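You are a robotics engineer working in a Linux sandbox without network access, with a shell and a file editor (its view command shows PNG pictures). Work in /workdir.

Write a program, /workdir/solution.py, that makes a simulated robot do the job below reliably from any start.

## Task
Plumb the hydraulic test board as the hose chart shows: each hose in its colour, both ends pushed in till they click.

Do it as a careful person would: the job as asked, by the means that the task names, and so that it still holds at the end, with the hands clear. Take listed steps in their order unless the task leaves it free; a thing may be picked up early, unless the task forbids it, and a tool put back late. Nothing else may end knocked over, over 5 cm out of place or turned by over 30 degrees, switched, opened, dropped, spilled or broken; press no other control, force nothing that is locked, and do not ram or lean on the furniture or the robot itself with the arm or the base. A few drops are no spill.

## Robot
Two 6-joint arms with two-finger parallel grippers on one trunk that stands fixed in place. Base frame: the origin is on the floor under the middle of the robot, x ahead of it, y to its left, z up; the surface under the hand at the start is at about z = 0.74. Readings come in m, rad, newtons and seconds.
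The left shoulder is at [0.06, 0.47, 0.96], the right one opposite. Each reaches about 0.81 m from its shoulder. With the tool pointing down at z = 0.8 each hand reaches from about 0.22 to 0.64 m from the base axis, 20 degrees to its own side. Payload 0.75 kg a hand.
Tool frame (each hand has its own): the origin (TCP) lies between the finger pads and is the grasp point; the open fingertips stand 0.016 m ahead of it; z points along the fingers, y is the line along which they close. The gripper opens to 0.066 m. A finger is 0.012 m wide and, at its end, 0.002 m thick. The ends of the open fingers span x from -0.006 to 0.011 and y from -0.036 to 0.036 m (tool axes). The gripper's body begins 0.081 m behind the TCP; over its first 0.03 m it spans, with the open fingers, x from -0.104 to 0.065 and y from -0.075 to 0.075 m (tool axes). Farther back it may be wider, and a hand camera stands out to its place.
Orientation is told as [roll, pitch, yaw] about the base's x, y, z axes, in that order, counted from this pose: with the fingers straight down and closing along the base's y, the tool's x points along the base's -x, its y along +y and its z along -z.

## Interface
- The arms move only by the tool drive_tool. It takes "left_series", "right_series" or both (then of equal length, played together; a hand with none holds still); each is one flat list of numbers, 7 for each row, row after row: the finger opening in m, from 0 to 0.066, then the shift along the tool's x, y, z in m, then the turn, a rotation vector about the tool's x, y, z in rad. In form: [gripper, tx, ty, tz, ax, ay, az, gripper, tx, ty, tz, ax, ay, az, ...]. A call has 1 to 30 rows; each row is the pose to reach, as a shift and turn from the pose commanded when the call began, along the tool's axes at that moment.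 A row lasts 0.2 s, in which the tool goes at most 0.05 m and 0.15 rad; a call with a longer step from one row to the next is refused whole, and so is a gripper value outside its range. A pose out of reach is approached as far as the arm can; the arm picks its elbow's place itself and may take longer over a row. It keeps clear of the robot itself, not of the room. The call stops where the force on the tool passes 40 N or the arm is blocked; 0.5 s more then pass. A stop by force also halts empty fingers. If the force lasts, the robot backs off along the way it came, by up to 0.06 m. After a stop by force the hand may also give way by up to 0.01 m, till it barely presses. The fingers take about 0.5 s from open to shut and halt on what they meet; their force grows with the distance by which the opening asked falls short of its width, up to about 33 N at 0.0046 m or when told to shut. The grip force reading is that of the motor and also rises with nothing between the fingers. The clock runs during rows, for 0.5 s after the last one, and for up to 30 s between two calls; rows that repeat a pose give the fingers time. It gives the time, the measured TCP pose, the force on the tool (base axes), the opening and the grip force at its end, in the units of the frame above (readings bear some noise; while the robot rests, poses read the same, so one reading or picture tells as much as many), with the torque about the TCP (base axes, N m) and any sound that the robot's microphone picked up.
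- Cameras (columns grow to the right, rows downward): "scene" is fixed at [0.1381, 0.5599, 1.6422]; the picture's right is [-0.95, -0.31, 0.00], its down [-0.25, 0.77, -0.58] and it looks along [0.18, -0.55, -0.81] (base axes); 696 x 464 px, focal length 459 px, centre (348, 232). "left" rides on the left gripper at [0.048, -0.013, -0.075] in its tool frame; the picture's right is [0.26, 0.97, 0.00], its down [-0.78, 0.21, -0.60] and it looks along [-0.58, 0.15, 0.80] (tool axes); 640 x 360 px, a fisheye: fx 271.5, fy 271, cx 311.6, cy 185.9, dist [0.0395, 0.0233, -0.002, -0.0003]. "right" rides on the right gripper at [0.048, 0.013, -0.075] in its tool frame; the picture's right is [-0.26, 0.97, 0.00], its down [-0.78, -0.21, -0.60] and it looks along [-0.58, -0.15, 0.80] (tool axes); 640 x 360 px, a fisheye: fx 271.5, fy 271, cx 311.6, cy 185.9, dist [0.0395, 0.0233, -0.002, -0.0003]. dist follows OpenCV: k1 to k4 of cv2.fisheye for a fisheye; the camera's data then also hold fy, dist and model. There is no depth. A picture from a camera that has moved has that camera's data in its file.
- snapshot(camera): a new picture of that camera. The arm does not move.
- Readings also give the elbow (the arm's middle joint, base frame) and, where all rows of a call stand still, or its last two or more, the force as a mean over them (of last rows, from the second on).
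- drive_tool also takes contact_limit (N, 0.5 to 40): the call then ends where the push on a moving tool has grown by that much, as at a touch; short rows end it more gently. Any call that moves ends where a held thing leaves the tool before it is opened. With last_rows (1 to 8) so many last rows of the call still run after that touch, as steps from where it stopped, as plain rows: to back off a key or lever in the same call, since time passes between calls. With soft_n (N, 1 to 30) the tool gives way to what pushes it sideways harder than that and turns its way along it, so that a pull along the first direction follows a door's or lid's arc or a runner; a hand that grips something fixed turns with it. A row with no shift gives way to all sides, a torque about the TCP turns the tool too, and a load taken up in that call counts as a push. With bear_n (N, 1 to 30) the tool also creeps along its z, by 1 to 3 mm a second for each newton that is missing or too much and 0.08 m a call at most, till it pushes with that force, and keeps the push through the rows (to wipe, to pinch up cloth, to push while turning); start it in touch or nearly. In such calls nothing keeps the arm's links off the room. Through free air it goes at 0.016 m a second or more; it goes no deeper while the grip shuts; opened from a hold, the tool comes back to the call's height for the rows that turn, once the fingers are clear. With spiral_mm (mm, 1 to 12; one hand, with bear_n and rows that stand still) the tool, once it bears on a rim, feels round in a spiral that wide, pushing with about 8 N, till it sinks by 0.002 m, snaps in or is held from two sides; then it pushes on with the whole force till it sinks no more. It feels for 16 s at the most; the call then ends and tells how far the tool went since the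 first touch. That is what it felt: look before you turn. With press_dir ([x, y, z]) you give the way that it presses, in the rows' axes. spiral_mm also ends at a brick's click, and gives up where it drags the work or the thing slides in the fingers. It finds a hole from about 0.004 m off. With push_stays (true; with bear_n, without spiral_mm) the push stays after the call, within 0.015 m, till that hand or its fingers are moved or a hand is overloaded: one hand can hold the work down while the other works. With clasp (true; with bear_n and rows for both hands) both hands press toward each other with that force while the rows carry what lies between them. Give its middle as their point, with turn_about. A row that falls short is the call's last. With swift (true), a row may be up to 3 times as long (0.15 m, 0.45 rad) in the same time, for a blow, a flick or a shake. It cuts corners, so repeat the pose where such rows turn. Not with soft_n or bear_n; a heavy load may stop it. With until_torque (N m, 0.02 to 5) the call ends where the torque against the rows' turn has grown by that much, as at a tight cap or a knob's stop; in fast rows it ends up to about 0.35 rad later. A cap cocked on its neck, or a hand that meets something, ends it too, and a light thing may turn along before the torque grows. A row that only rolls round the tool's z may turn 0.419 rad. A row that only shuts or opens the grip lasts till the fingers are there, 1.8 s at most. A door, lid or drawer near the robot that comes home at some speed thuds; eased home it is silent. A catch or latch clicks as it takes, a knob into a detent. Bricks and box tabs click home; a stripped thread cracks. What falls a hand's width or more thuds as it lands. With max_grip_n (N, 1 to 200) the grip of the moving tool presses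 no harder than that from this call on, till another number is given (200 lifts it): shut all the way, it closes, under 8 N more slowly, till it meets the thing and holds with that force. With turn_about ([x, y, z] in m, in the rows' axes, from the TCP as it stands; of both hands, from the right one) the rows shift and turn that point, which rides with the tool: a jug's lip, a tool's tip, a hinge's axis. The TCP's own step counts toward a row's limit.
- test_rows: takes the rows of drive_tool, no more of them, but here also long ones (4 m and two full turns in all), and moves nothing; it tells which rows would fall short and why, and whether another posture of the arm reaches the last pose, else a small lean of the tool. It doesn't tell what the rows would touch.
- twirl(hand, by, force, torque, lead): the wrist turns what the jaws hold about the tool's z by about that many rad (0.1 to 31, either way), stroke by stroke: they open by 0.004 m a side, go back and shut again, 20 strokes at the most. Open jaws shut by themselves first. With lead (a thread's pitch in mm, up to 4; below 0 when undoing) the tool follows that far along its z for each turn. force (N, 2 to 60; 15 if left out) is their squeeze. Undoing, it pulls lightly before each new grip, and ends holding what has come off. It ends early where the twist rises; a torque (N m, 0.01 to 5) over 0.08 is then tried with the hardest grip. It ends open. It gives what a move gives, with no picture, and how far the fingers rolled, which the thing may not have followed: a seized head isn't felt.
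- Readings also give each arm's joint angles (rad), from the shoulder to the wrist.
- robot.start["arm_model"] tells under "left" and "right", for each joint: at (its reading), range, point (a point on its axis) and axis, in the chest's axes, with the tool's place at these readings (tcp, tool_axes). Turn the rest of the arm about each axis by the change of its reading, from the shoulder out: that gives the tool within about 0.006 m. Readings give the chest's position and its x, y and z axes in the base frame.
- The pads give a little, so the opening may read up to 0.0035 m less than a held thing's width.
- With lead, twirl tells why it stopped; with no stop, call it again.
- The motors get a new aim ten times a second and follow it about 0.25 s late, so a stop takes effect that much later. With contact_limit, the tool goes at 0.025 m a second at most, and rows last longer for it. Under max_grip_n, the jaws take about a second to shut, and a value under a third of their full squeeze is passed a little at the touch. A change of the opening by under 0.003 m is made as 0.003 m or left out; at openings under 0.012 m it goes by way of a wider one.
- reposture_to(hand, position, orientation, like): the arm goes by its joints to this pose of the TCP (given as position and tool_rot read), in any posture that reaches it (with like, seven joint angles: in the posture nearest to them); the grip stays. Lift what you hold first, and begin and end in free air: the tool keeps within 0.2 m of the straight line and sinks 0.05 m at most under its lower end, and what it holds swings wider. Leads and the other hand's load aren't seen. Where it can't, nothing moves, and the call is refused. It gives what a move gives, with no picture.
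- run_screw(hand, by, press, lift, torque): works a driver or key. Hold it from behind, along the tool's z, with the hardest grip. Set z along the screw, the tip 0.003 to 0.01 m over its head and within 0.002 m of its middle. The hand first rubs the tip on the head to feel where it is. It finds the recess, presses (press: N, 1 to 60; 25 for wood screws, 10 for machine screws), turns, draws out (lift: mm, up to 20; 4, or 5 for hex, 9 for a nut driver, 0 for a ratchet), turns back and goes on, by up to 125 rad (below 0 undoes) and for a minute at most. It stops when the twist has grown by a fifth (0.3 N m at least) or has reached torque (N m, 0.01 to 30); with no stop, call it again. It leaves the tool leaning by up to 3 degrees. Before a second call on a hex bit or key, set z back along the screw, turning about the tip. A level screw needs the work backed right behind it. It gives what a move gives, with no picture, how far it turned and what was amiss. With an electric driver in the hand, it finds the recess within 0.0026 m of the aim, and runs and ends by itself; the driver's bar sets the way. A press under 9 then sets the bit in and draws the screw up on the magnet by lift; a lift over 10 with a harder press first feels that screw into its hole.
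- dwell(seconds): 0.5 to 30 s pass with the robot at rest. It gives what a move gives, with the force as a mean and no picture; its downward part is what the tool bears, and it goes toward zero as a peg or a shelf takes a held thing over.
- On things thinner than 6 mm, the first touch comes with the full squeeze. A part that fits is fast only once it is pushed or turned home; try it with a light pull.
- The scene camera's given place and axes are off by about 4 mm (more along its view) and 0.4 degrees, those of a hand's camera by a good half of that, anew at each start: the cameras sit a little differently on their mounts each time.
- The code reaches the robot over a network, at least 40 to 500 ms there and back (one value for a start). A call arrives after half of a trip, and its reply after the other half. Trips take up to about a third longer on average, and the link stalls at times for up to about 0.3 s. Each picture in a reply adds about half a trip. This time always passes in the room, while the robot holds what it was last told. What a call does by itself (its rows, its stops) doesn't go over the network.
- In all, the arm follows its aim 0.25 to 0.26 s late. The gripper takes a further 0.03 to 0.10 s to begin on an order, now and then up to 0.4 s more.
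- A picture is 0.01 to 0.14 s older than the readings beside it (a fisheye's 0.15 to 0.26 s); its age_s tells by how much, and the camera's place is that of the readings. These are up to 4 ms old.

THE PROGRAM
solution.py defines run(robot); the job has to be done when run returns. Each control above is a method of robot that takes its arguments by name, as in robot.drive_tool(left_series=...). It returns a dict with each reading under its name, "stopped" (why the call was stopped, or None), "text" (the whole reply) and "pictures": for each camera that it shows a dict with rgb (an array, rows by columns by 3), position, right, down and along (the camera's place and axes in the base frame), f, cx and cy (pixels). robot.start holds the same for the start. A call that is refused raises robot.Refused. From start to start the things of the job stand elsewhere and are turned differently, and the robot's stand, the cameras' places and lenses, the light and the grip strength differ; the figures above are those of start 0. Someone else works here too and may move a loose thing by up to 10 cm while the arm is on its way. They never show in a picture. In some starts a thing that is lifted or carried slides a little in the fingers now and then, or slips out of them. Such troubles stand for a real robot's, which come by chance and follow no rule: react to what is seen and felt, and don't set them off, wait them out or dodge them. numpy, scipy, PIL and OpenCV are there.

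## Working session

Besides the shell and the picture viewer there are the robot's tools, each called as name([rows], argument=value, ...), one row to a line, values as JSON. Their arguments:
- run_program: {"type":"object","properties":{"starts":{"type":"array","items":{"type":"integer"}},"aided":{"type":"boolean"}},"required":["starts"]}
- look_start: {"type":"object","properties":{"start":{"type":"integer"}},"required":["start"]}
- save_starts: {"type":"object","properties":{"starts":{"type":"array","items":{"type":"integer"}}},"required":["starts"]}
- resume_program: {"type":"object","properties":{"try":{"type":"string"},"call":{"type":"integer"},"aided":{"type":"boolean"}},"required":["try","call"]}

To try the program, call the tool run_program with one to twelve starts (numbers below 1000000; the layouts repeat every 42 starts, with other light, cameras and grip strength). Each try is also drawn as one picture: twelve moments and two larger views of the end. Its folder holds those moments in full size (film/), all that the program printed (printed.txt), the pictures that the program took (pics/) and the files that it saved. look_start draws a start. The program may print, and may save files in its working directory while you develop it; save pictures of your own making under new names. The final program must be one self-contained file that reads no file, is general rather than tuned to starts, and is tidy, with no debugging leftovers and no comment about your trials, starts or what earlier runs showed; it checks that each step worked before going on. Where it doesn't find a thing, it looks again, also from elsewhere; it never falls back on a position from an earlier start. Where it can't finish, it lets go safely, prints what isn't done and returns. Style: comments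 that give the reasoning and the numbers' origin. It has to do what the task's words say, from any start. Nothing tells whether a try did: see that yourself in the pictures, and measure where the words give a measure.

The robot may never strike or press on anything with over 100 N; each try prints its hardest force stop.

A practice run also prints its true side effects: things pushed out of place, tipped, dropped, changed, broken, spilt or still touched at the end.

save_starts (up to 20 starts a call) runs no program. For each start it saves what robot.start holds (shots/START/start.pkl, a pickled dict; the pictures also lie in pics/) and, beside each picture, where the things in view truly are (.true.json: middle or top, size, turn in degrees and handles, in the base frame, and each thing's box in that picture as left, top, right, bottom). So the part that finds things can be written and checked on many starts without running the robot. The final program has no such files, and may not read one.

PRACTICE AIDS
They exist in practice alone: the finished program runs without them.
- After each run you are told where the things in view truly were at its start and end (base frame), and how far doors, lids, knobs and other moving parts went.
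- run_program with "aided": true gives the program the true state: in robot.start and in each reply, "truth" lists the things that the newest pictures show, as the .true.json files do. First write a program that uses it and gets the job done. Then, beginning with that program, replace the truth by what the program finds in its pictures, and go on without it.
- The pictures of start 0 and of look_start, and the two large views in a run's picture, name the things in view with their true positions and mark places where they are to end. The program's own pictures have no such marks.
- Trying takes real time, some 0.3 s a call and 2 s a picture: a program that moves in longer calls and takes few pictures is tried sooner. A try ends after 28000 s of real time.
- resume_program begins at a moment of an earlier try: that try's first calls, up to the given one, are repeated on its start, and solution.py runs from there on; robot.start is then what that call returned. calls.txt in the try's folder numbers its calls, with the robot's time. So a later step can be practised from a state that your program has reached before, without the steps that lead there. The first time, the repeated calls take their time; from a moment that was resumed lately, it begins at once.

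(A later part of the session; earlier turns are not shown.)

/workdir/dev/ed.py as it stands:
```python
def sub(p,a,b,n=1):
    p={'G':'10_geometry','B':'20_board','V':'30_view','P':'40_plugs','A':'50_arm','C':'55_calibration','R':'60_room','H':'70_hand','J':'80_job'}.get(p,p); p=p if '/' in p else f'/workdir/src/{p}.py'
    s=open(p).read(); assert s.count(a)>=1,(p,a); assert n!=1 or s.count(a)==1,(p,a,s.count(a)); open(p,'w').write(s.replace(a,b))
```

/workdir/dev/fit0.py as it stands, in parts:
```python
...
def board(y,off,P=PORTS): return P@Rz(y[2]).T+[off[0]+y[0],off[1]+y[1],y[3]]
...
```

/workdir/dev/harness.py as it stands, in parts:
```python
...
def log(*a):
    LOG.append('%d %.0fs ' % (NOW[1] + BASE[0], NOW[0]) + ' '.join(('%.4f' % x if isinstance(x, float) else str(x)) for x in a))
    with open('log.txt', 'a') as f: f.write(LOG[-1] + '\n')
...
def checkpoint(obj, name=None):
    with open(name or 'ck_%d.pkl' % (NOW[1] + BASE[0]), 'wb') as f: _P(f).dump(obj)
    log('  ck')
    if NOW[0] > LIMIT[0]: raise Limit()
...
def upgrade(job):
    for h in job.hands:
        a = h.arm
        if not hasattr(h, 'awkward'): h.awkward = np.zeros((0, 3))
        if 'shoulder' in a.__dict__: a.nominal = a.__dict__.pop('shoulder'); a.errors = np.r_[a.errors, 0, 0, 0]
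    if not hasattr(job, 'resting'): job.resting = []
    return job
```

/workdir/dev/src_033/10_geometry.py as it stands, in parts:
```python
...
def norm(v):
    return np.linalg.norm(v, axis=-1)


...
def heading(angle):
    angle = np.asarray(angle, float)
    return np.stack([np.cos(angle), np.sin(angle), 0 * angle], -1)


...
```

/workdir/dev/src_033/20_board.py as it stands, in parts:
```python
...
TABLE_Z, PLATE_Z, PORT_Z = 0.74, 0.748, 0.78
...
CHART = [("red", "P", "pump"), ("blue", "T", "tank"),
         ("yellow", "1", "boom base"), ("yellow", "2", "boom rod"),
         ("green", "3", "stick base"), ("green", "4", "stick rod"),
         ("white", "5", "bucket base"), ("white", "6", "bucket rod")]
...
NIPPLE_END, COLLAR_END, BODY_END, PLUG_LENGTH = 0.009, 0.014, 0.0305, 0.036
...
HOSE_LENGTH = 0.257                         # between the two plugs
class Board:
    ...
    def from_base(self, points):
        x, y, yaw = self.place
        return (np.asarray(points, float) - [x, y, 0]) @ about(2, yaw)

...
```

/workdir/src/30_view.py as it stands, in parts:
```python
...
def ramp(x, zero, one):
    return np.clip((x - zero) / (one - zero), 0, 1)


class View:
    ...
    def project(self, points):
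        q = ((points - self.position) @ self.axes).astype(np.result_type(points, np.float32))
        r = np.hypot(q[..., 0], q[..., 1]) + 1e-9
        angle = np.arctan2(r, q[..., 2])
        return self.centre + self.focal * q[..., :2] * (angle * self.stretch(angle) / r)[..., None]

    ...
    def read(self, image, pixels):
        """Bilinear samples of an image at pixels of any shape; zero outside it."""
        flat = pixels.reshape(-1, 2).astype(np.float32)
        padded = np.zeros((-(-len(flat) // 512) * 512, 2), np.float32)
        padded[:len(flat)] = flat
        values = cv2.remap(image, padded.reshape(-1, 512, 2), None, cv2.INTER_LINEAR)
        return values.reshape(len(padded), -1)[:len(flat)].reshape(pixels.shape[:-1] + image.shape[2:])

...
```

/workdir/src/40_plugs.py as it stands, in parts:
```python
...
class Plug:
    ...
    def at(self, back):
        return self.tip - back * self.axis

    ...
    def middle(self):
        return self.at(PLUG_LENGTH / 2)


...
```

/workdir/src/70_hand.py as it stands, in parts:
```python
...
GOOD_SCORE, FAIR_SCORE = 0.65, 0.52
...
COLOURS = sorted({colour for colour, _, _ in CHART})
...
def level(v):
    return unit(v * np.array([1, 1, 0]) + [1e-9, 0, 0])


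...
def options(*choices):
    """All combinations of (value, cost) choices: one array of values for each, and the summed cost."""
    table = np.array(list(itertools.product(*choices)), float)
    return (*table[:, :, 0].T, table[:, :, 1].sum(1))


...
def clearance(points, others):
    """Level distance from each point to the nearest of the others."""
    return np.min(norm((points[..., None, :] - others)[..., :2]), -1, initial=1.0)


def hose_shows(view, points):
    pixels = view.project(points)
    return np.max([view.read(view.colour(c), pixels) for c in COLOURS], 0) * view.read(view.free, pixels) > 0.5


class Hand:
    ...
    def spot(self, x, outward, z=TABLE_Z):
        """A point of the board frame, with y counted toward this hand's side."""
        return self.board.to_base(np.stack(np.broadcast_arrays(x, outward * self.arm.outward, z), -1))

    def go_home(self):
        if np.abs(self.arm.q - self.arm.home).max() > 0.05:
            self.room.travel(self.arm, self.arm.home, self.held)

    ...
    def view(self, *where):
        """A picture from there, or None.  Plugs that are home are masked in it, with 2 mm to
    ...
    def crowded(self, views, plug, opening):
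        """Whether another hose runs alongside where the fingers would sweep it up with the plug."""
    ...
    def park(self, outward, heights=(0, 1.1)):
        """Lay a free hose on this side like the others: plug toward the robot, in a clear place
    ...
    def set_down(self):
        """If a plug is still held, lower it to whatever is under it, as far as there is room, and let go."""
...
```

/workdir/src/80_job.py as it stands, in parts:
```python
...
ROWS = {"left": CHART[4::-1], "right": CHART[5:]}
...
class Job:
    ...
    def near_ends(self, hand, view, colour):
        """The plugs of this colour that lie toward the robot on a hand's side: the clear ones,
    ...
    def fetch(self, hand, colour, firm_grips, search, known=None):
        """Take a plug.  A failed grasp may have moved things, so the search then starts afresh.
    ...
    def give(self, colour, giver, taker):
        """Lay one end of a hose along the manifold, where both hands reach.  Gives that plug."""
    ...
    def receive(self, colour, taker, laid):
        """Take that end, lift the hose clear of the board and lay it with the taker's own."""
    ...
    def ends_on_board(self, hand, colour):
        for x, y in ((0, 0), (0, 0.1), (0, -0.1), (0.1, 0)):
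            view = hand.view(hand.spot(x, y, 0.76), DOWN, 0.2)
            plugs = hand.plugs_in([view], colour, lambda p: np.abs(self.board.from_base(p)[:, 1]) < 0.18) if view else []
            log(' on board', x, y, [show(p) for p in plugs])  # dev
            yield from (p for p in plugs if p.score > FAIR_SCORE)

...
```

```bash
cd /workdir/dev; python3 - <<'P'
from ed import sub
sub('B','''TABLE_Z, PLATE_Z, PORT_Z = 0.74, 0.748, 0.78
''','''TABLE_Z, PLATE_Z, PORT_Z = 0.74, 0.748, 0.78
TABLE_SIDE = 0.385                          # at this y the next tables adjoin, equally high
''')
sub('H','''def hose_shows(view, points):
    pixels = view.project(points)
    return np.max([view.read(view.colour(c), pixels) for c in COLOURS], 0) * view.read(view.free, pixels) > 0.5


''','')
sub('H','''COLOURS = sorted({colour for colour, _, _ in CHART})
''','''COLOURS = sorted({colour for colour, _, _ in CHART})
PALE = ("white", "blue")                    # colours that don't stand out on the next tables
''')
sub('H','''        self.awkward = np.zeros((0, 3))         # places where no firm grip was to be had
''','''        self.resting = {}                       # colour: the plugs that were last seen lying there
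        self.awkward = np.zeros((0, 3))         # places where no firm grip was to be had
''')
sub('H','''    def survey(self):
''','''    def hose_shows(self, view, points):
        pixels, own_table = view.project(points), np.abs(self.board.from_base(points)[..., 1]) < TABLE_SIDE - 0.003
        fits = [view.read(view.colour(c), pixels) * (own_table | (c not in PALE)) for c in COLOURS]
        return np.max(fits, 0) * view.read(view.free, pixels) > 0.5

    def survey(self):
''')
sub('H','''np.arange(0.18, 0.38, 0.002)), TABLE_Z + 0.004)
            shows = hose_shows(view, grid)''','''np.arange(0.18, 0.5, 0.002)), TABLE_Z + 0.004)
            shows = self.hose_shows(view, grid)''')
sub('H','''            if hose_shows(view, points).any(0)''','''            if self.hose_shows(view, points).any(0)''')
sub('H','''        return (np.abs(y) < 0.5) &''','''        return (np.abs(y) < 0.53) &''')
sub('H','''        self.lumps = self.lumps[norm(self.lumps - plug.middle) > 0.025]
''','''        self.lumps = self.lumps[norm(self.lumps - plug.middle) > 0.025]
        self.resting[colour] = [p for p in self.resting.get(colour, ()) if norm(p.middle - plug.middle) > 0.015]
''')
sub('H','''        """Lay a free hose on this side like the others: plug toward the robot, in a clear place
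        about that far out."""
        x, y, swing, cost = options([(x, 8 * x) for x in np.arange(-0.03, 0.09, 0.02)],
                                    [(y, 12 * abs(outward - y)) for y in np.arange(0.22, 0.365, 0.02)], [(0, 0)])
        middles, direction = self.spot(x, y), self.board.place[2] + np.pi + swing
        lane = middles[:, None] - heading(direction)[:, None] * np.arange(0.03, 0.16, 0.015)[:, None]
        cost += (4 * ramp(clearance(middles, self.hoses), 0.028, 0.01) + 4 * ramp(clearance(middles, self.lumps), 0.045, 0.02)
                 + 1.5 * ramp(clearance(lane, self.lumps).min(1), 0.025, 0.01))
''','''        """Lay a free hose on this side like the others: plug toward the robot, about that far out.
        It must not come to lie over another plug, or it would be lifted along with that one.
        On the left there is room on the next table; on the right the front corner is open."""
        lanes = [*np.arange(0.22, 0.365, 0.01), *[0.42, 0.46] * (self.arm.side == "left" and self.colour not in PALE)]
        x, y, cost = options([(x, 8 * x) for x in np.arange(-0.03, 0.09, 0.02)], [(y, 12 * abs(outward - y)) for y in lanes])
        middles, direction = self.spot(x, y), np.full(len(x), self.board.place[2] + np.pi)
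        lane = middles[:, None] - heading(direction)[:, None] * np.arange(0.03, 0.16, 0.015)[:, None]
        cost += (4 * ramp(clearance(middles, self.hoses), 0.025, 0.01) + 4 * ramp(clearance(middles, self.lumps), 0.035, 0.018)
                 + 4 * ramp(clearance(lane, self.lumps).min(1), 0.024, 0.01)
                 + 2 * ramp(clearance(lane, self.hoses), 0.02, 0.005).mean(1)
                 + 3 * (self.arm.side == "right") * ramp(y, 0.32, 0.36) * ramp(x, 0.05, -0.03))
''')
sub('J','''        self.resting = []                   # the near ends that the last survey showed
''','')
sub('J','''        return sorted((p for p in plugs if p.score > FAIR_SCORE),
                      key=lambda p: (-min(p.score, GOOD_SCORE), abs(p.middle[1] - self.board.place[1])))

    def free_ends(self, hand, colour):
        """Ends of a hose that is in no port yet: from the usual view, then from farther afield."""
        self.resting = self.near_ends(hand, hand.survey(), colour)
        yield from self.resting
''','''        hand.resting[colour] = [p for p in plugs if p.score > FAIR_SCORE]
        return sorted(hand.resting[colour], key=lambda p: (-min(p.score, GOOD_SCORE), abs(p.middle[1] - self.board.place[1])))

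    def unplumbed(self, colour, rows):
        """How many of these hoses have this colour and are in no port yet."""
        return sum(row[0] == colour and not any(name in self.room.seated for name in row[1:]) for row in rows)

    def free_ends(self, hand, colour):
        """Ends of a hose that is in no port yet: from the usual view, then from farther afield.
        One that has strayed onto the board goes first, or it could pass for its twin's loose end."""
        near = self.near_ends(hand, hand.survey(), colour)
        if 0 < len(near) < self.unplumbed(colour, ROWS[hand.arm.side]):
            yield from self.ends_on_board(hand, colour)
        yield from near
''')
sub('J','''        They lie where they lay before, or too far off: a hose leaves each plug straight before it bends,
        and what is left of it has to span the rest."""
''','''        They lie where they lay before, or too far off: a hose leaves each plug straight before it bends,
        and what is left of it has to span the rest.  Where that leaves two, neither is given."""
''')
sub('J','''        def belongs(plug):
            return norm(plug.at(PLUG_LENGTH + 0.03) - top) < HOSE_LENGTH - 0.03 and not any(
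                norm(plug.middle - other.middle) < 0.02 and plug.axis @ other.axis > 0.8 for other in self.resting)
''','''        others = [plug for side in self.hands for plug in side.resting.get(colour, ())]

        def belongs(plug):
            return norm(plug.at(PLUG_LENGTH + 0.03) - top) < HOSE_LENGTH - 0.03 and not any(
                norm(plug.middle - other.middle) < 0.03 and plug.axis @ other.axis > 0.8 for other in others)
''')
sub('J','''            yield from sorted((p for p in plugs if p.score > FAIR_SCORE and belongs(p)),
                              key=lambda p: -p.score - 0.2 * p.axis @ level(p.middle - port))
''','''            plugs = [p for p in plugs if p.score > FAIR_SCORE and belongs(p)]
            if self.unplumbed(colour, CHART) and sum(p.score > 0.6 for p in plugs) > 1:
                log('AMBIGUOUS')  # dev
                return
            yield from sorted(plugs, key=lambda p: -p.score - 0.2 * p.axis @ level(p.middle - port))
''')
sub('J','''                known = hand.park(0.29, heights=(1.0, 1.1))
                hand.set_down()
                continue
''','''                hand.survey()
''') if 0 else None
sub('J','''                known = hand.park(0.29, heights=(1.0, 1.1))
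                hand.set_down()
                continue
''','''                hand.park(0.29, heights=(1.0, 1.1))
                hand.set_down()
                known = None
                continue
''')
sub('J','''        """Take that end, lift the hose clear of the board and lay it with the taker's own."""
        log('== receive', colour, taker.arm.side)  # dev
        taker.survey()
        if self.fetch(taker, colour, (), lambda: self.ends_on_board(taker, colour), laid):
            taker.park(0.36, heights=(1.0, 1.1))    # as far out as the table allows, clear of loose ends
            taker.set_down()
        taker.go_home()
''','''        """Take that end, lift the hose clear of the board and lay it beyond the taker's own."""
        log('== receive', colour, taker.arm.side)  # dev
        taker.survey()
        taken = self.fetch(taker, colour, (), lambda: self.ends_on_board(taker, colour), laid)
        if taken:
            taker.park(0.42, heights=(1.0, 1.1))
            taker.set_down()
        taker.go_home()
        return taken
''')
sub('J','''        """The hoses that lie on the wrong side, as (colour, giver, taker), the last needed first."""''',
'''        """The hoses that lie on the wrong side, as (colour, giver, taker).  The hands take turns,
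        so that neither side of the table gets crowded."""''')
sub('J','''        passes = []
        for taker, giver in (self.hands[::-1], self.hands):
            for colour in dict.fromkeys(row[0] for row in ROWS[taker.arm.side][::-1]):
''','''        ways = [], []
        for passes, (taker, giver) in zip(ways, (self.hands, self.hands[::-1])):
            for colour in dict.fromkeys(row[0] for row in ROWS[taker.arm.side]):
''')
sub('J','''        log('== passes', [(c, g.arm.side) for c, g, _ in passes])  # dev
        return passes
''','''        log('== passes', [(c, g.arm.side) for w in ways for c, g, _ in w])  # dev
        return [one for turn in itertools.zip_longest(*ways) for one in turn if one]
''')
sub('J','''        """Pass hoses over, and count again, till each side has the ones it needs."""
        for _ in range(3):
            passes = self.passes()
            if not passes:
                break
            for colour, giver, taker in passes:
                self.receive(colour, taker, self.give(colour, giver, taker))
                checkpoint(self)  # dev
''','''        """Pass hoses over, and count again, till each side has the ones it needs."""
        for _ in range(3):
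            passed = 0
            for colour, giver, taker in self.passes():
                passed += self.receive(colour, taker, self.give(colour, giver, taker))
                checkpoint(self)  # dev
            if not passed:
                break
''')
P
sed -i "s/    if not hasattr(job, 'resting'): job.resting = \[\]/    for h in job.hands: h.__dict__.setdefault('resting', {})/" harness.py; sed -n 50,175p ../src/80_job.py
```

```text
    def manifold_greys(self, view):
        """The bare metal between the ports is grey, so its tint is the camera's."""
        points = self.board.to_base([(0, y, PORT_Z) for y in np.linspace(-0.114, 0.114, 7)])
        samples = view.read(view.rgb, view.project(points)).astype(float)[view.sees(points) > 0.9]
        return [rgb / rgb.mean() for rgb in samples if rgb.min() > 60 and rgb.max() < 240]

    # -------------------------------------------------------------- finding and taking

    def near_ends(self, hand, view, colour):
        """The plugs of this colour that lie toward the robot on a hand's side: the clear ones,
        innermost first, and then the doubtful ones."""
        def beside(points):
            x, y, _ = self.board.from_base(points).T
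            return (y * hand.arm.outward > 0.18) & (x < 0.19)

        plugs = hand.plugs_in([view], colour, beside, flat=True) if view else []
        log(' near ends', colour, [show(p) for p in plugs])  # dev
        hand.resting[colour] = [p for p in plugs if p.score > FAIR_SCORE]
        return sorted(hand.resting[colour], key=lambda p: (-min(p.score, GOOD_SCORE), abs(p.middle[1] - self.board.place[1])))

    def unplumbed(self, colour, rows):
        """How many of these hoses have this colour and are in no port yet."""
        return sum(row[0] == colour and not any(name in self.room.seated for name in row[1:]) for row in rows)

    def free_ends(self, hand, colour):
        """Ends of a hose that is in no port yet: from the usual view, then from farther afield.
        One that has strayed onto the board goes first, or it could pass for its twin's loose end."""
        near = self.near_ends(hand, hand.survey(), colour)
        if 0 < len(near) < self.unplumbed(colour, ROWS[hand.arm.side]):
            yield from self.ends_on_board(hand, colour)
        yield from near
        for x, y in LOOKOUTS:
            view = hand.view(hand.spot(x, y), DOWN, 0.22)
            plugs = hand.plugs_in([view], colour) if view else []
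            log(' lookout', x, y, [show(p) for p in plugs])  # dev
            yield from (p for p in plugs if p.score > FAIR_SCORE)

    def tethered_ends(self, hand, colour, anchor, expected):
        """The loose end of the hose in port `anchor`, as against those of other hoses of its colour.
        They lie where they lay before, or too far off: a hose leaves each plug straight before it bends,
        and what is left of it has to span the rest.  Where that leaves two, neither is given."""
        port = self.board.port(anchor)
        top = port * [1, 1, 0] + (PLUG_TOP + 0.03) * UP

        others = [plug for side in self.hands for plug in side.resting.get(colour, ())]

        def belongs(plug):
            return norm(plug.at(PLUG_LENGTH + 0.03) - top) < HOSE_LENGTH - 0.03 and not any(
                norm(plug.middle - other.middle) < 0.03 and plug.axis @ other.axis > 0.8 for other in others)

        around_port = [port + 0.14 * heading(azimuth(expected - port) + a * DEG) for a in (0, 50, -50, 100, -100, 180)]
        for spot in [expected, *around_port]:
            view = hand.view(spot * [1, 1, 0] + 0.755 * UP, DOWN, 0.22, hand.arm.home)
            plugs = hand.plugs_in([view], colour, lambda p: norm(p - port) < HOSE_LENGTH + 0.03) if view else []
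            log(' loose end?', [show(p) + tell(hand.arm, colour, p) for p in plugs])  # dev
            plugs = [p for p in plugs if p.score > FAIR_SCORE and belongs(p)]
            if self.unplumbed(colour, CHART) and sum(p.score > 0.6 for p in plugs) > 1:
                log('AMBIGUOUS')  # dev
                return
            yield from sorted(plugs, key=lambda p: -p.score - 0.2 * p.axis @ level(p.middle - port))

    def fetch(self, hand, colour, firm_grips, search, known=None):
        """Take a plug.  A failed grasp may have moved things, so the search then starts afresh.
        No place is tried more than twice, and two searches that find nothing are enough."""
        tried, in_vain = [], 0
        for _ in range(7):
            for plug in itertools.chain([known] if known and not tried else [], search()):
                if sum(norm(plug.middle - place) < 0.015 for place in tried) < 2:
                    tried.append(plug.middle)
                    if hand.pick(colour, plug, firm_grips):
                        break
            else:
                in_vain += 1
            if hand.held or in_vain == 2:
                break
        return bool(hand.held)

    # -------------------------------------------------------------- passing over

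    def give(self, colour, giver, taker):
        """Lay one end of a hose along the manifold, where both hands reach.  Gives that plug."""
        log('== give', colour, giver.arm.side)  # dev
        laid = None
        if self.fetch(giver, colour, (), lambda: self.free_ends(giver, colour)):
            middles = taker.spot(-0.005, np.linspace(-0.1, 0.1, 11), PORT_Z)
            across = np.full(len(middles), self.board.place[2] + taker.arm.outward * np.pi / 2)
            laid = giver.lay(middles, across, 15 * np.abs(middles[:, 1] - 0.05 * taker.arm.outward))
            giver.set_down()
        giver.go_home()
        return laid

    def receive(self, colour, taker, laid):
        """Take that end, lift the hose clear of the board and lay it beyond the taker's own."""
        log('== receive', colour, taker.arm.side)  # dev
        taker.survey()
        taken = self.fetch(taker, colour, (), lambda: self.ends_on_board(taker, colour), laid)
        if taken:
            taker.park(0.42, heights=(1.0, 1.1))
            taker.set_down()
        taker.go_home()
        return taken

    def ends_on_board(self, hand, colour):
        for x, y in ((0, 0), (0, 0.1), (0, -0.1), (0.1, 0)):
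            view = hand.view(hand.spot(x, y, 0.76), DOWN, 0.2)
            plugs = hand.plugs_in([view], colour, lambda p: np.abs(self.board.from_base(p)[:, 1]) < 0.18) if view else []
            log(' on board', x, y, [show(p) for p in plugs])  # dev
            yield from (p for p in plugs if p.score > FAIR_SCORE)

    def passes(self):
        """The hoses that lie on the wrong side, as (colour, giver, taker).  The hands take turns,
        so that neither side of the table gets crowded."""
        ends, spare = {colour: [] for colour in COLOURS}, {}
        for hand in self.hands:
            view = hand.survey()
            for colour in COLOURS:
                # A straight hose shows the end that points at the robot.  A curled one may show its
                # other end as well, so such ends count less.
                ends[colour] += [(p.score - 0.12 * (p.axis[0] > 0), hand) for p in self.near_ends(hand, view, colour)]
            hand.go_home()
        for colour, hand in itertools.product(COLOURS, self.hands):
            # The chart tells how many hoses there are, so that many of the best fits are taken as real.
            real = sorted(ends[colour], key=lambda end: -end[0])[:sum(row[0] == colour for row in CHART)]
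            spare[hand, colour] = sum(end[1] is hand for end in real) - sum(row[0] == colour for row in ROWS[hand.arm.side])
        ways = [], []
```

```bash
cd /workdir; wc -l src/*; cat dev/mk.sh; cat dev/cfg.txt; cat src/80_job.py
```

```text
   134 src/10_geometry.py
    45 src/20_board.py
   210 src/30_view.py
   166 src/40_plugs.py
   240 src/50_arm.py
    56 src/55_calibration.py
   159 src/60_room.py
   602 src/70_hand.py
   288 src/80_job.py
  1900 total
#!/bin/bash
# mk.sh : library + driver + harness -> solution.py
cd /workdir; (cat src/[1-8]*.py dev/go.py; echo "CFG = $(cat dev/cfg.txt)"; cat dev/harness.py) > solution.py; python3 -m py_compile solution.py
{'limit':2300}


# ------------------------------------------------------------------ the order of work
# Each hand starts in the middle of the board and works outward, so it never has to reach
# through a finished hose.  Neither reaches the far ports of the other, so hoses that lie on
# the wrong side are passed over first, while the manifold's top is still bare.

ROWS = {"left": CHART[4::-1], "right": CHART[5:]}

# Where to look when a hose isn't at its side's usual place (x, y outward in the board frame).
LOOKOUTS = [(0.06, 0.22), (0.06, 0.33), (0.02, 0.12), (0.2, 0.28), (0.15, 0.1), (0.03, -0.05), (0.0, 0.42), (-0.09, 0.2)]


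class Job:
    def __init__(self, robot):
        self.robot, self.board = robot, Board()
        self.room = Room(self.board)
        self.hands = [Hand(Arm(robot, side), self.room) for side in ("left", "right")]

    # -------------------------------------------------------------- getting ready

    def calibrate(self):
        arms = [hand.arm for hand in self.hands]
        calibration = Calibration(arms, self.board)
        for arm in arms:
            calibration.add(arm.view_of(self.robot.start["pictures"][arm.side]))
        for arm in arms[::-1]:
            if not arm.swing(arm.aims([arm.home])[0]):
                arm.move(arm.home)
        for hand in self.hands:
            arm, greys = hand.arm, []
            for higher in (0, 0.03, 0.06):
                for x, y, z, inward, lean, roll in CALIBRATION_POSES:
                    axes = leaning(-arm.outward * inward * DEG, lean * DEG) @ about(2, arm.outward * roll * DEG)
                    _, posture = self.room.best(arm, hand.spot(x, y, z + higher)[None], axes[None])
                    if posture is not None and arm.move(posture, rest=SETTLE):
                        view = arm.look()
                        if calibration.add(view):
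                            greys += self.manifold_greys(view)
                if calibration.count(arm) >= 5:
                    break
            else:
                return False
            if greys:
                arm.gains = 1 / np.median(greys, 0)
            log(arm.side, (arm.errors * np.repeat([57.3, 57.3, 1000, 57.3, 1000], 3)).round(1), self.board.place, arm.gains.round(3))  # dev
            hand.go_home()
        log(np.array([np.sqrt((m ** 2).mean()) for m in calibration.misses(np.r_[arms[0].errors, arms[1].errors, self.board.place])]).round(2))  # dev
        return True

    def manifold_greys(self, view):
        """The bare metal between the ports is grey, so its tint is the camera's."""
        points = self.board.to_base([(0, y, PORT_Z) for y in np.linspace(-0.114, 0.114, 7)])
        samples = view.read(view.rgb, view.project(points)).astype(float)[view.sees(points) > 0.9]
        return [rgb / rgb.mean() for rgb in samples if rgb.min() > 60 and rgb.max() < 240]

    # -------------------------------------------------------------- finding and taking

    def near_ends(self, hand, view, colour):
        """The plugs of this colour that lie toward the robot on a hand's side: the clear ones,
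        innermost first, and then the doubtful ones."""
        def beside(points):
            x, y, _ = self.board.from_base(points).T
            return (y * hand.arm.outward > 0.18) & (x < 0.19)

        plugs = hand.plugs_in([view], colour, beside, flat=True) if view else []
        log(' near ends', colour, [show(p) for p in plugs])  # dev
        hand.resting[colour] = [p for p in plugs if p.score > FAIR_SCORE]
        return sorted(hand.resting[colour], key=lambda p: (-min(p.score, GOOD_SCORE), abs(p.middle[1] - self.board.place[1])))

    def unplumbed(self, colour, rows):
        """How many of these hoses have this colour and are in no port yet."""
        return sum(row[0] == colour and not any(name in self.room.seated for name in row[1:]) for row in rows)

    def free_ends(self, hand, colour):
        """Ends of a hose that is in no port yet: from the usual view, then from farther afield.
        One that has strayed onto the board goes first, or it could pass for its twin's loose end."""
        near = self.near_ends(hand, hand.survey(), colour)
        if 0 < len(near) < self.unplumbed(colour, ROWS[hand.arm.side]):
            yield from self.ends_on_board(hand, colour)
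        yield from near
        for x, y in LOOKOUTS:
            view = hand.view(hand.spot(x, y), DOWN, 0.22)
            plugs = hand.plugs_in([view], colour) if view else []
            log(' lookout', x, y, [show(p) for p in plugs])  # dev
            yield from (p for p in plugs if p.score > FAIR_SCORE)

    def tethered_ends(self, hand, colour, anchor, expected):
        """The loose end of the hose in port `anchor`, as against those of other hoses of its colour.
        They lie where they lay before, or too far off: a hose leaves each plug straight before it bends,
        and what is left of it has to span the rest.  Where that leaves two, neither is given."""
        port = self.board.port(anchor)
        top = port * [1, 1, 0] + (PLUG_TOP + 0.03) * UP

        others = [plug for side in self.hands for plug in side.resting.get(colour, ())]

        def belongs(plug):
            return norm(plug.at(PLUG_LENGTH + 0.03) - top) < HOSE_LENGTH - 0.03 and not any(
                norm(plug.middle - other.middle) < 0.03 and plug.axis @ other.axis > 0.8 for other in others)

        around_port = [port + 0.14 * heading(azimuth(expected - port) + a * DEG) for a in (0, 50, -50, 100, -100, 180)]
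        for spot in [expected, *around_port]:
            view = hand.view(spot * [1, 1, 0] + 0.755 * UP, DOWN, 0.22, hand.arm.home)
            plugs = hand.plugs_in([view], colour, lambda p: norm(p - port) < HOSE_LENGTH + 0.03) if view else []
            log(' loose end?', [show(p) + tell(hand.arm, colour, p) for p in plugs])  # dev
            plugs = [p for p in plugs if p.score > FAIR_SCORE and belongs(p)]
            if self.unplumbed(colour, CHART) and sum(p.score > 0.6 for p in plugs) > 1:
                log('AMBIGUOUS')  # dev
                return
            yield from sorted(plugs, key=lambda p: -p.score - 0.2 * p.axis @ level(p.middle - port))

    def fetch(self, hand, colour, firm_grips, search, known=None):
        """Take a plug.  A failed grasp may have moved things, so the search then starts afresh.
        No place is tried more than twice, and two searches that find nothing are enough."""
        tried, in_vain = [], 0
        for _ in range(7):
            for plug in itertools.chain([known] if known and not tried else [], search()):
                if sum(norm(plug.middle - place) < 0.015 for place in tried) < 2:
                    tried.append(plug.middle)
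                    if hand.pick(colour, plug, firm_grips):
                        break
            else:
                in_vain += 1
            if hand.held or in_vain == 2:
                break
        return bool(hand.held)

    # -------------------------------------------------------------- passing over

    def give(self, colour, giver, taker):
        """Lay one end of a hose along the manifold, where both hands reach.  Gives that plug."""
        log('== give', colour, giver.arm.side)  # dev
        laid = None
        if self.fetch(giver, colour, (), lambda: self.free_ends(giver, colour)):
            middles = taker.spot(-0.005, np.linspace(-0.1, 0.1, 11), PORT_Z)
            across = np.full(len(middles), self.board.place[2] + taker.arm.outward * np.pi / 2)
            laid = giver.lay(middles, across, 15 * np.abs(middles[:, 1] - 0.05 * taker.arm.outward))
            giver.set_down()
        giver.go_home()
        return laid

    def receive(self, colour, taker, laid):
        """Take that end, lift the hose clear of the board and lay it beyond the taker's own."""
        log('== receive', colour, taker.arm.side)  # dev
        taker.survey()
        taken = self.fetch(taker, colour, (), lambda: self.ends_on_board(taker, colour), laid)
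        if taken:
            taker.park(0.42, heights=(1.0, 1.1))
            taker.set_down()
        taker.go_home()
        return taken

    def ends_on_board(self, hand, colour):
        for x, y in ((0, 0), (0, 0.1), (0, -0.1), (0.1, 0)):
            view = hand.view(hand.spot(x, y, 0.76), DOWN, 0.2)
            plugs = hand.plugs_in([view], colour, lambda p: np.abs(self.board.from_base(p)[:, 1]) < 0.18) if view else []
            log(' on board', x, y, [show(p) for p in plugs])  # dev
            yield from (p for p in plugs if p.score > FAIR_SCORE)

    def passes(self):
        """The hoses that lie on the wrong side, as (colour, giver, taker).  The hands take turns,
        so that neither side of the table gets crowded."""
        ends, spare = {colour: [] for colour in COLOURS}, {}
        for hand in self.hands:
            view = hand.survey()
            for colour in COLOURS:
                # A straight hose shows the end that points at the robot.  A curled one may show its
                # other end as well, so such ends count less.
                ends[colour] += [(p.score - 0.12 * (p.axis[0] > 0), hand) for p in self.near_ends(hand, view, colour)]
            hand.go_home()
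        for colour, hand in itertools.product(COLOURS, self.hands):
            # The chart tells how many hoses there are, so that many of the best fits are taken as real.
            real = sorted(ends[colour], key=lambda end: -end[0])[:sum(row[0] == colour for row in CHART)]
            spare[hand, colour] = sum(end[1] is hand for end in real) - sum(row[0] == colour for row in ROWS[hand.arm.side])
        ways = [], []
        for passes, (taker, giver) in zip(ways, (self.hands, self.hands[::-1])):
            for colour in dict.fromkeys(row[0] for row in ROWS[taker.arm.side]):
                # A hose that the giver has no use for is worth a search even if it wasn't seen.
                unused = all(row[0] != colour for row in ROWS[giver.arm.side])
                count = (max if unused else min)(spare[giver, colour], -spare[taker, colour])
                passes += [(colour, giver, taker)] * count
        log('== passes', [(c, g.arm.side) for w in ways for c, g, _ in w])  # dev
        return [one for turn in itertools.zip_longest(*ways) for one in turn if one]

    def share_out(self):
        """Pass hoses over, and count again, till each side has the ones it needs."""
        for _ in range(3):
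            passed = 0
            for colour, giver, taker in self.passes():
                passed += self.receive(colour, taker, self.give(colour, giver, taker))
                checkpoint(self)  # dev
            if not passed:
                break

    # -------------------------------------------------------------- plumbing

    def connect(self, hand, colour, *ports):
        """Plug in one hose, an end at a time.  An end that won't go in is laid down and taken afresh.
        If the second end can't be got at, the hose is lifted out by the first, for a new start."""
        room, known = self.room, None
        for _ in range(8):
            name = next((name for name in ports if name not in room.seated), None)
            anchor = next((name for name in ports if name in room.seated), None)
            if name is None:
                break
            log('== plug', colour, name, 'anchor', anchor)  # dev
            landing = room.trailing[1] if room.trailing else hand.landing(anchor or name)
            search = (lambda: self.tethered_ends(hand, colour, anchor, landing)) if anchor else (
                lambda: self.free_ends(hand, colour))
            if not self.fetch(hand, colour, hand.firm_grips(name), search, known):
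                room.trailing = None
                if not (anchor and hand.unplug(anchor)):
                    break
                hand.park(0.29, heights=(1.0, 1.1))
                hand.set_down()
                known = None
                continue
            if hand.firm and anchor:
                hand.plug_in(name, self.board.port(anchor), TETHERED)
            elif hand.firm:
                # Lifted clear and lowered again, the other end lands where it can be taken.  On the
                # way to the port it slides by about 3 cm toward the board and away from the plug.
                landing, pointing = hand.landing(name), hand.carried().axis
                over = landing + 0.03 * (level(landing - self.board.port(name)) + level(pointing))
                log('  landing', landing.round(3))  # dev
                if hand.dangle(over, pointing) and hand.plug_in(name, landing, (0, 0)):
                    room.trailing = name, landing
            known = hand.put_aside(anchor)
            checkpoint(self)  # dev
        room.trailing = None

    def inspect(self, hand):
        """Strike off the plugs that have come out again."""
        log('== inspect', hand.arm.side)  # dev
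        for name in hand.empty_ports():
            self.room.seated.pop(name, None)

    def missing(self, rows):
        return [row for row in rows if not all(name in self.room.seated for name in row[1:])]

    def plumb(self, hand):
        """Connect a hand's hoses, always the innermost that is missing, in two goes each at most."""
        goes = []
        while row := next((row for row in self.missing(ROWS[hand.arm.side]) if goes.count(row) < 2), None):
            goes.append(row)
            pops = hand.arm.sounds.count("pop")
            self.connect(hand, *row)
            if hand.arm.sounds.count("pop") > pops:         # the sound of a plug that is pulled out
                self.inspect(hand)
        hand.go_home()

    def work(self):
        if not self.calibrate():
            print("The board's ports could not be found.")
            return
        checkpoint(self)  # dev
        self.share_out()
        checkpoint(self)  # dev
        self.plumb_all()

    def plumb_all(self):
        for _ in range(2):
            for hand in self.hands:
                self.plumb(hand)
            for hand in self.hands:
                self.inspect(hand)
                hand.go_home()
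            if not self.missing(CHART):
                break

    def finish(self):
        for hand in self.hands:
            hand.set_down()
            hand.go_home()
        for colour, one, other in self.missing(CHART):
            print(f"Not done: the {colour} hose from {one} to {other}.")
        if not self.missing(CHART):
            print("All hoses are in, and each end has clicked.")


def run(robot):
    job = Job(robot)
    for step in (job.work, job.finish):
        try:
            step()
        except (robot.Refused, ValueError) as error:
            log(traceback.format_exc())  # dev
            print("Stopped early:", error)
```

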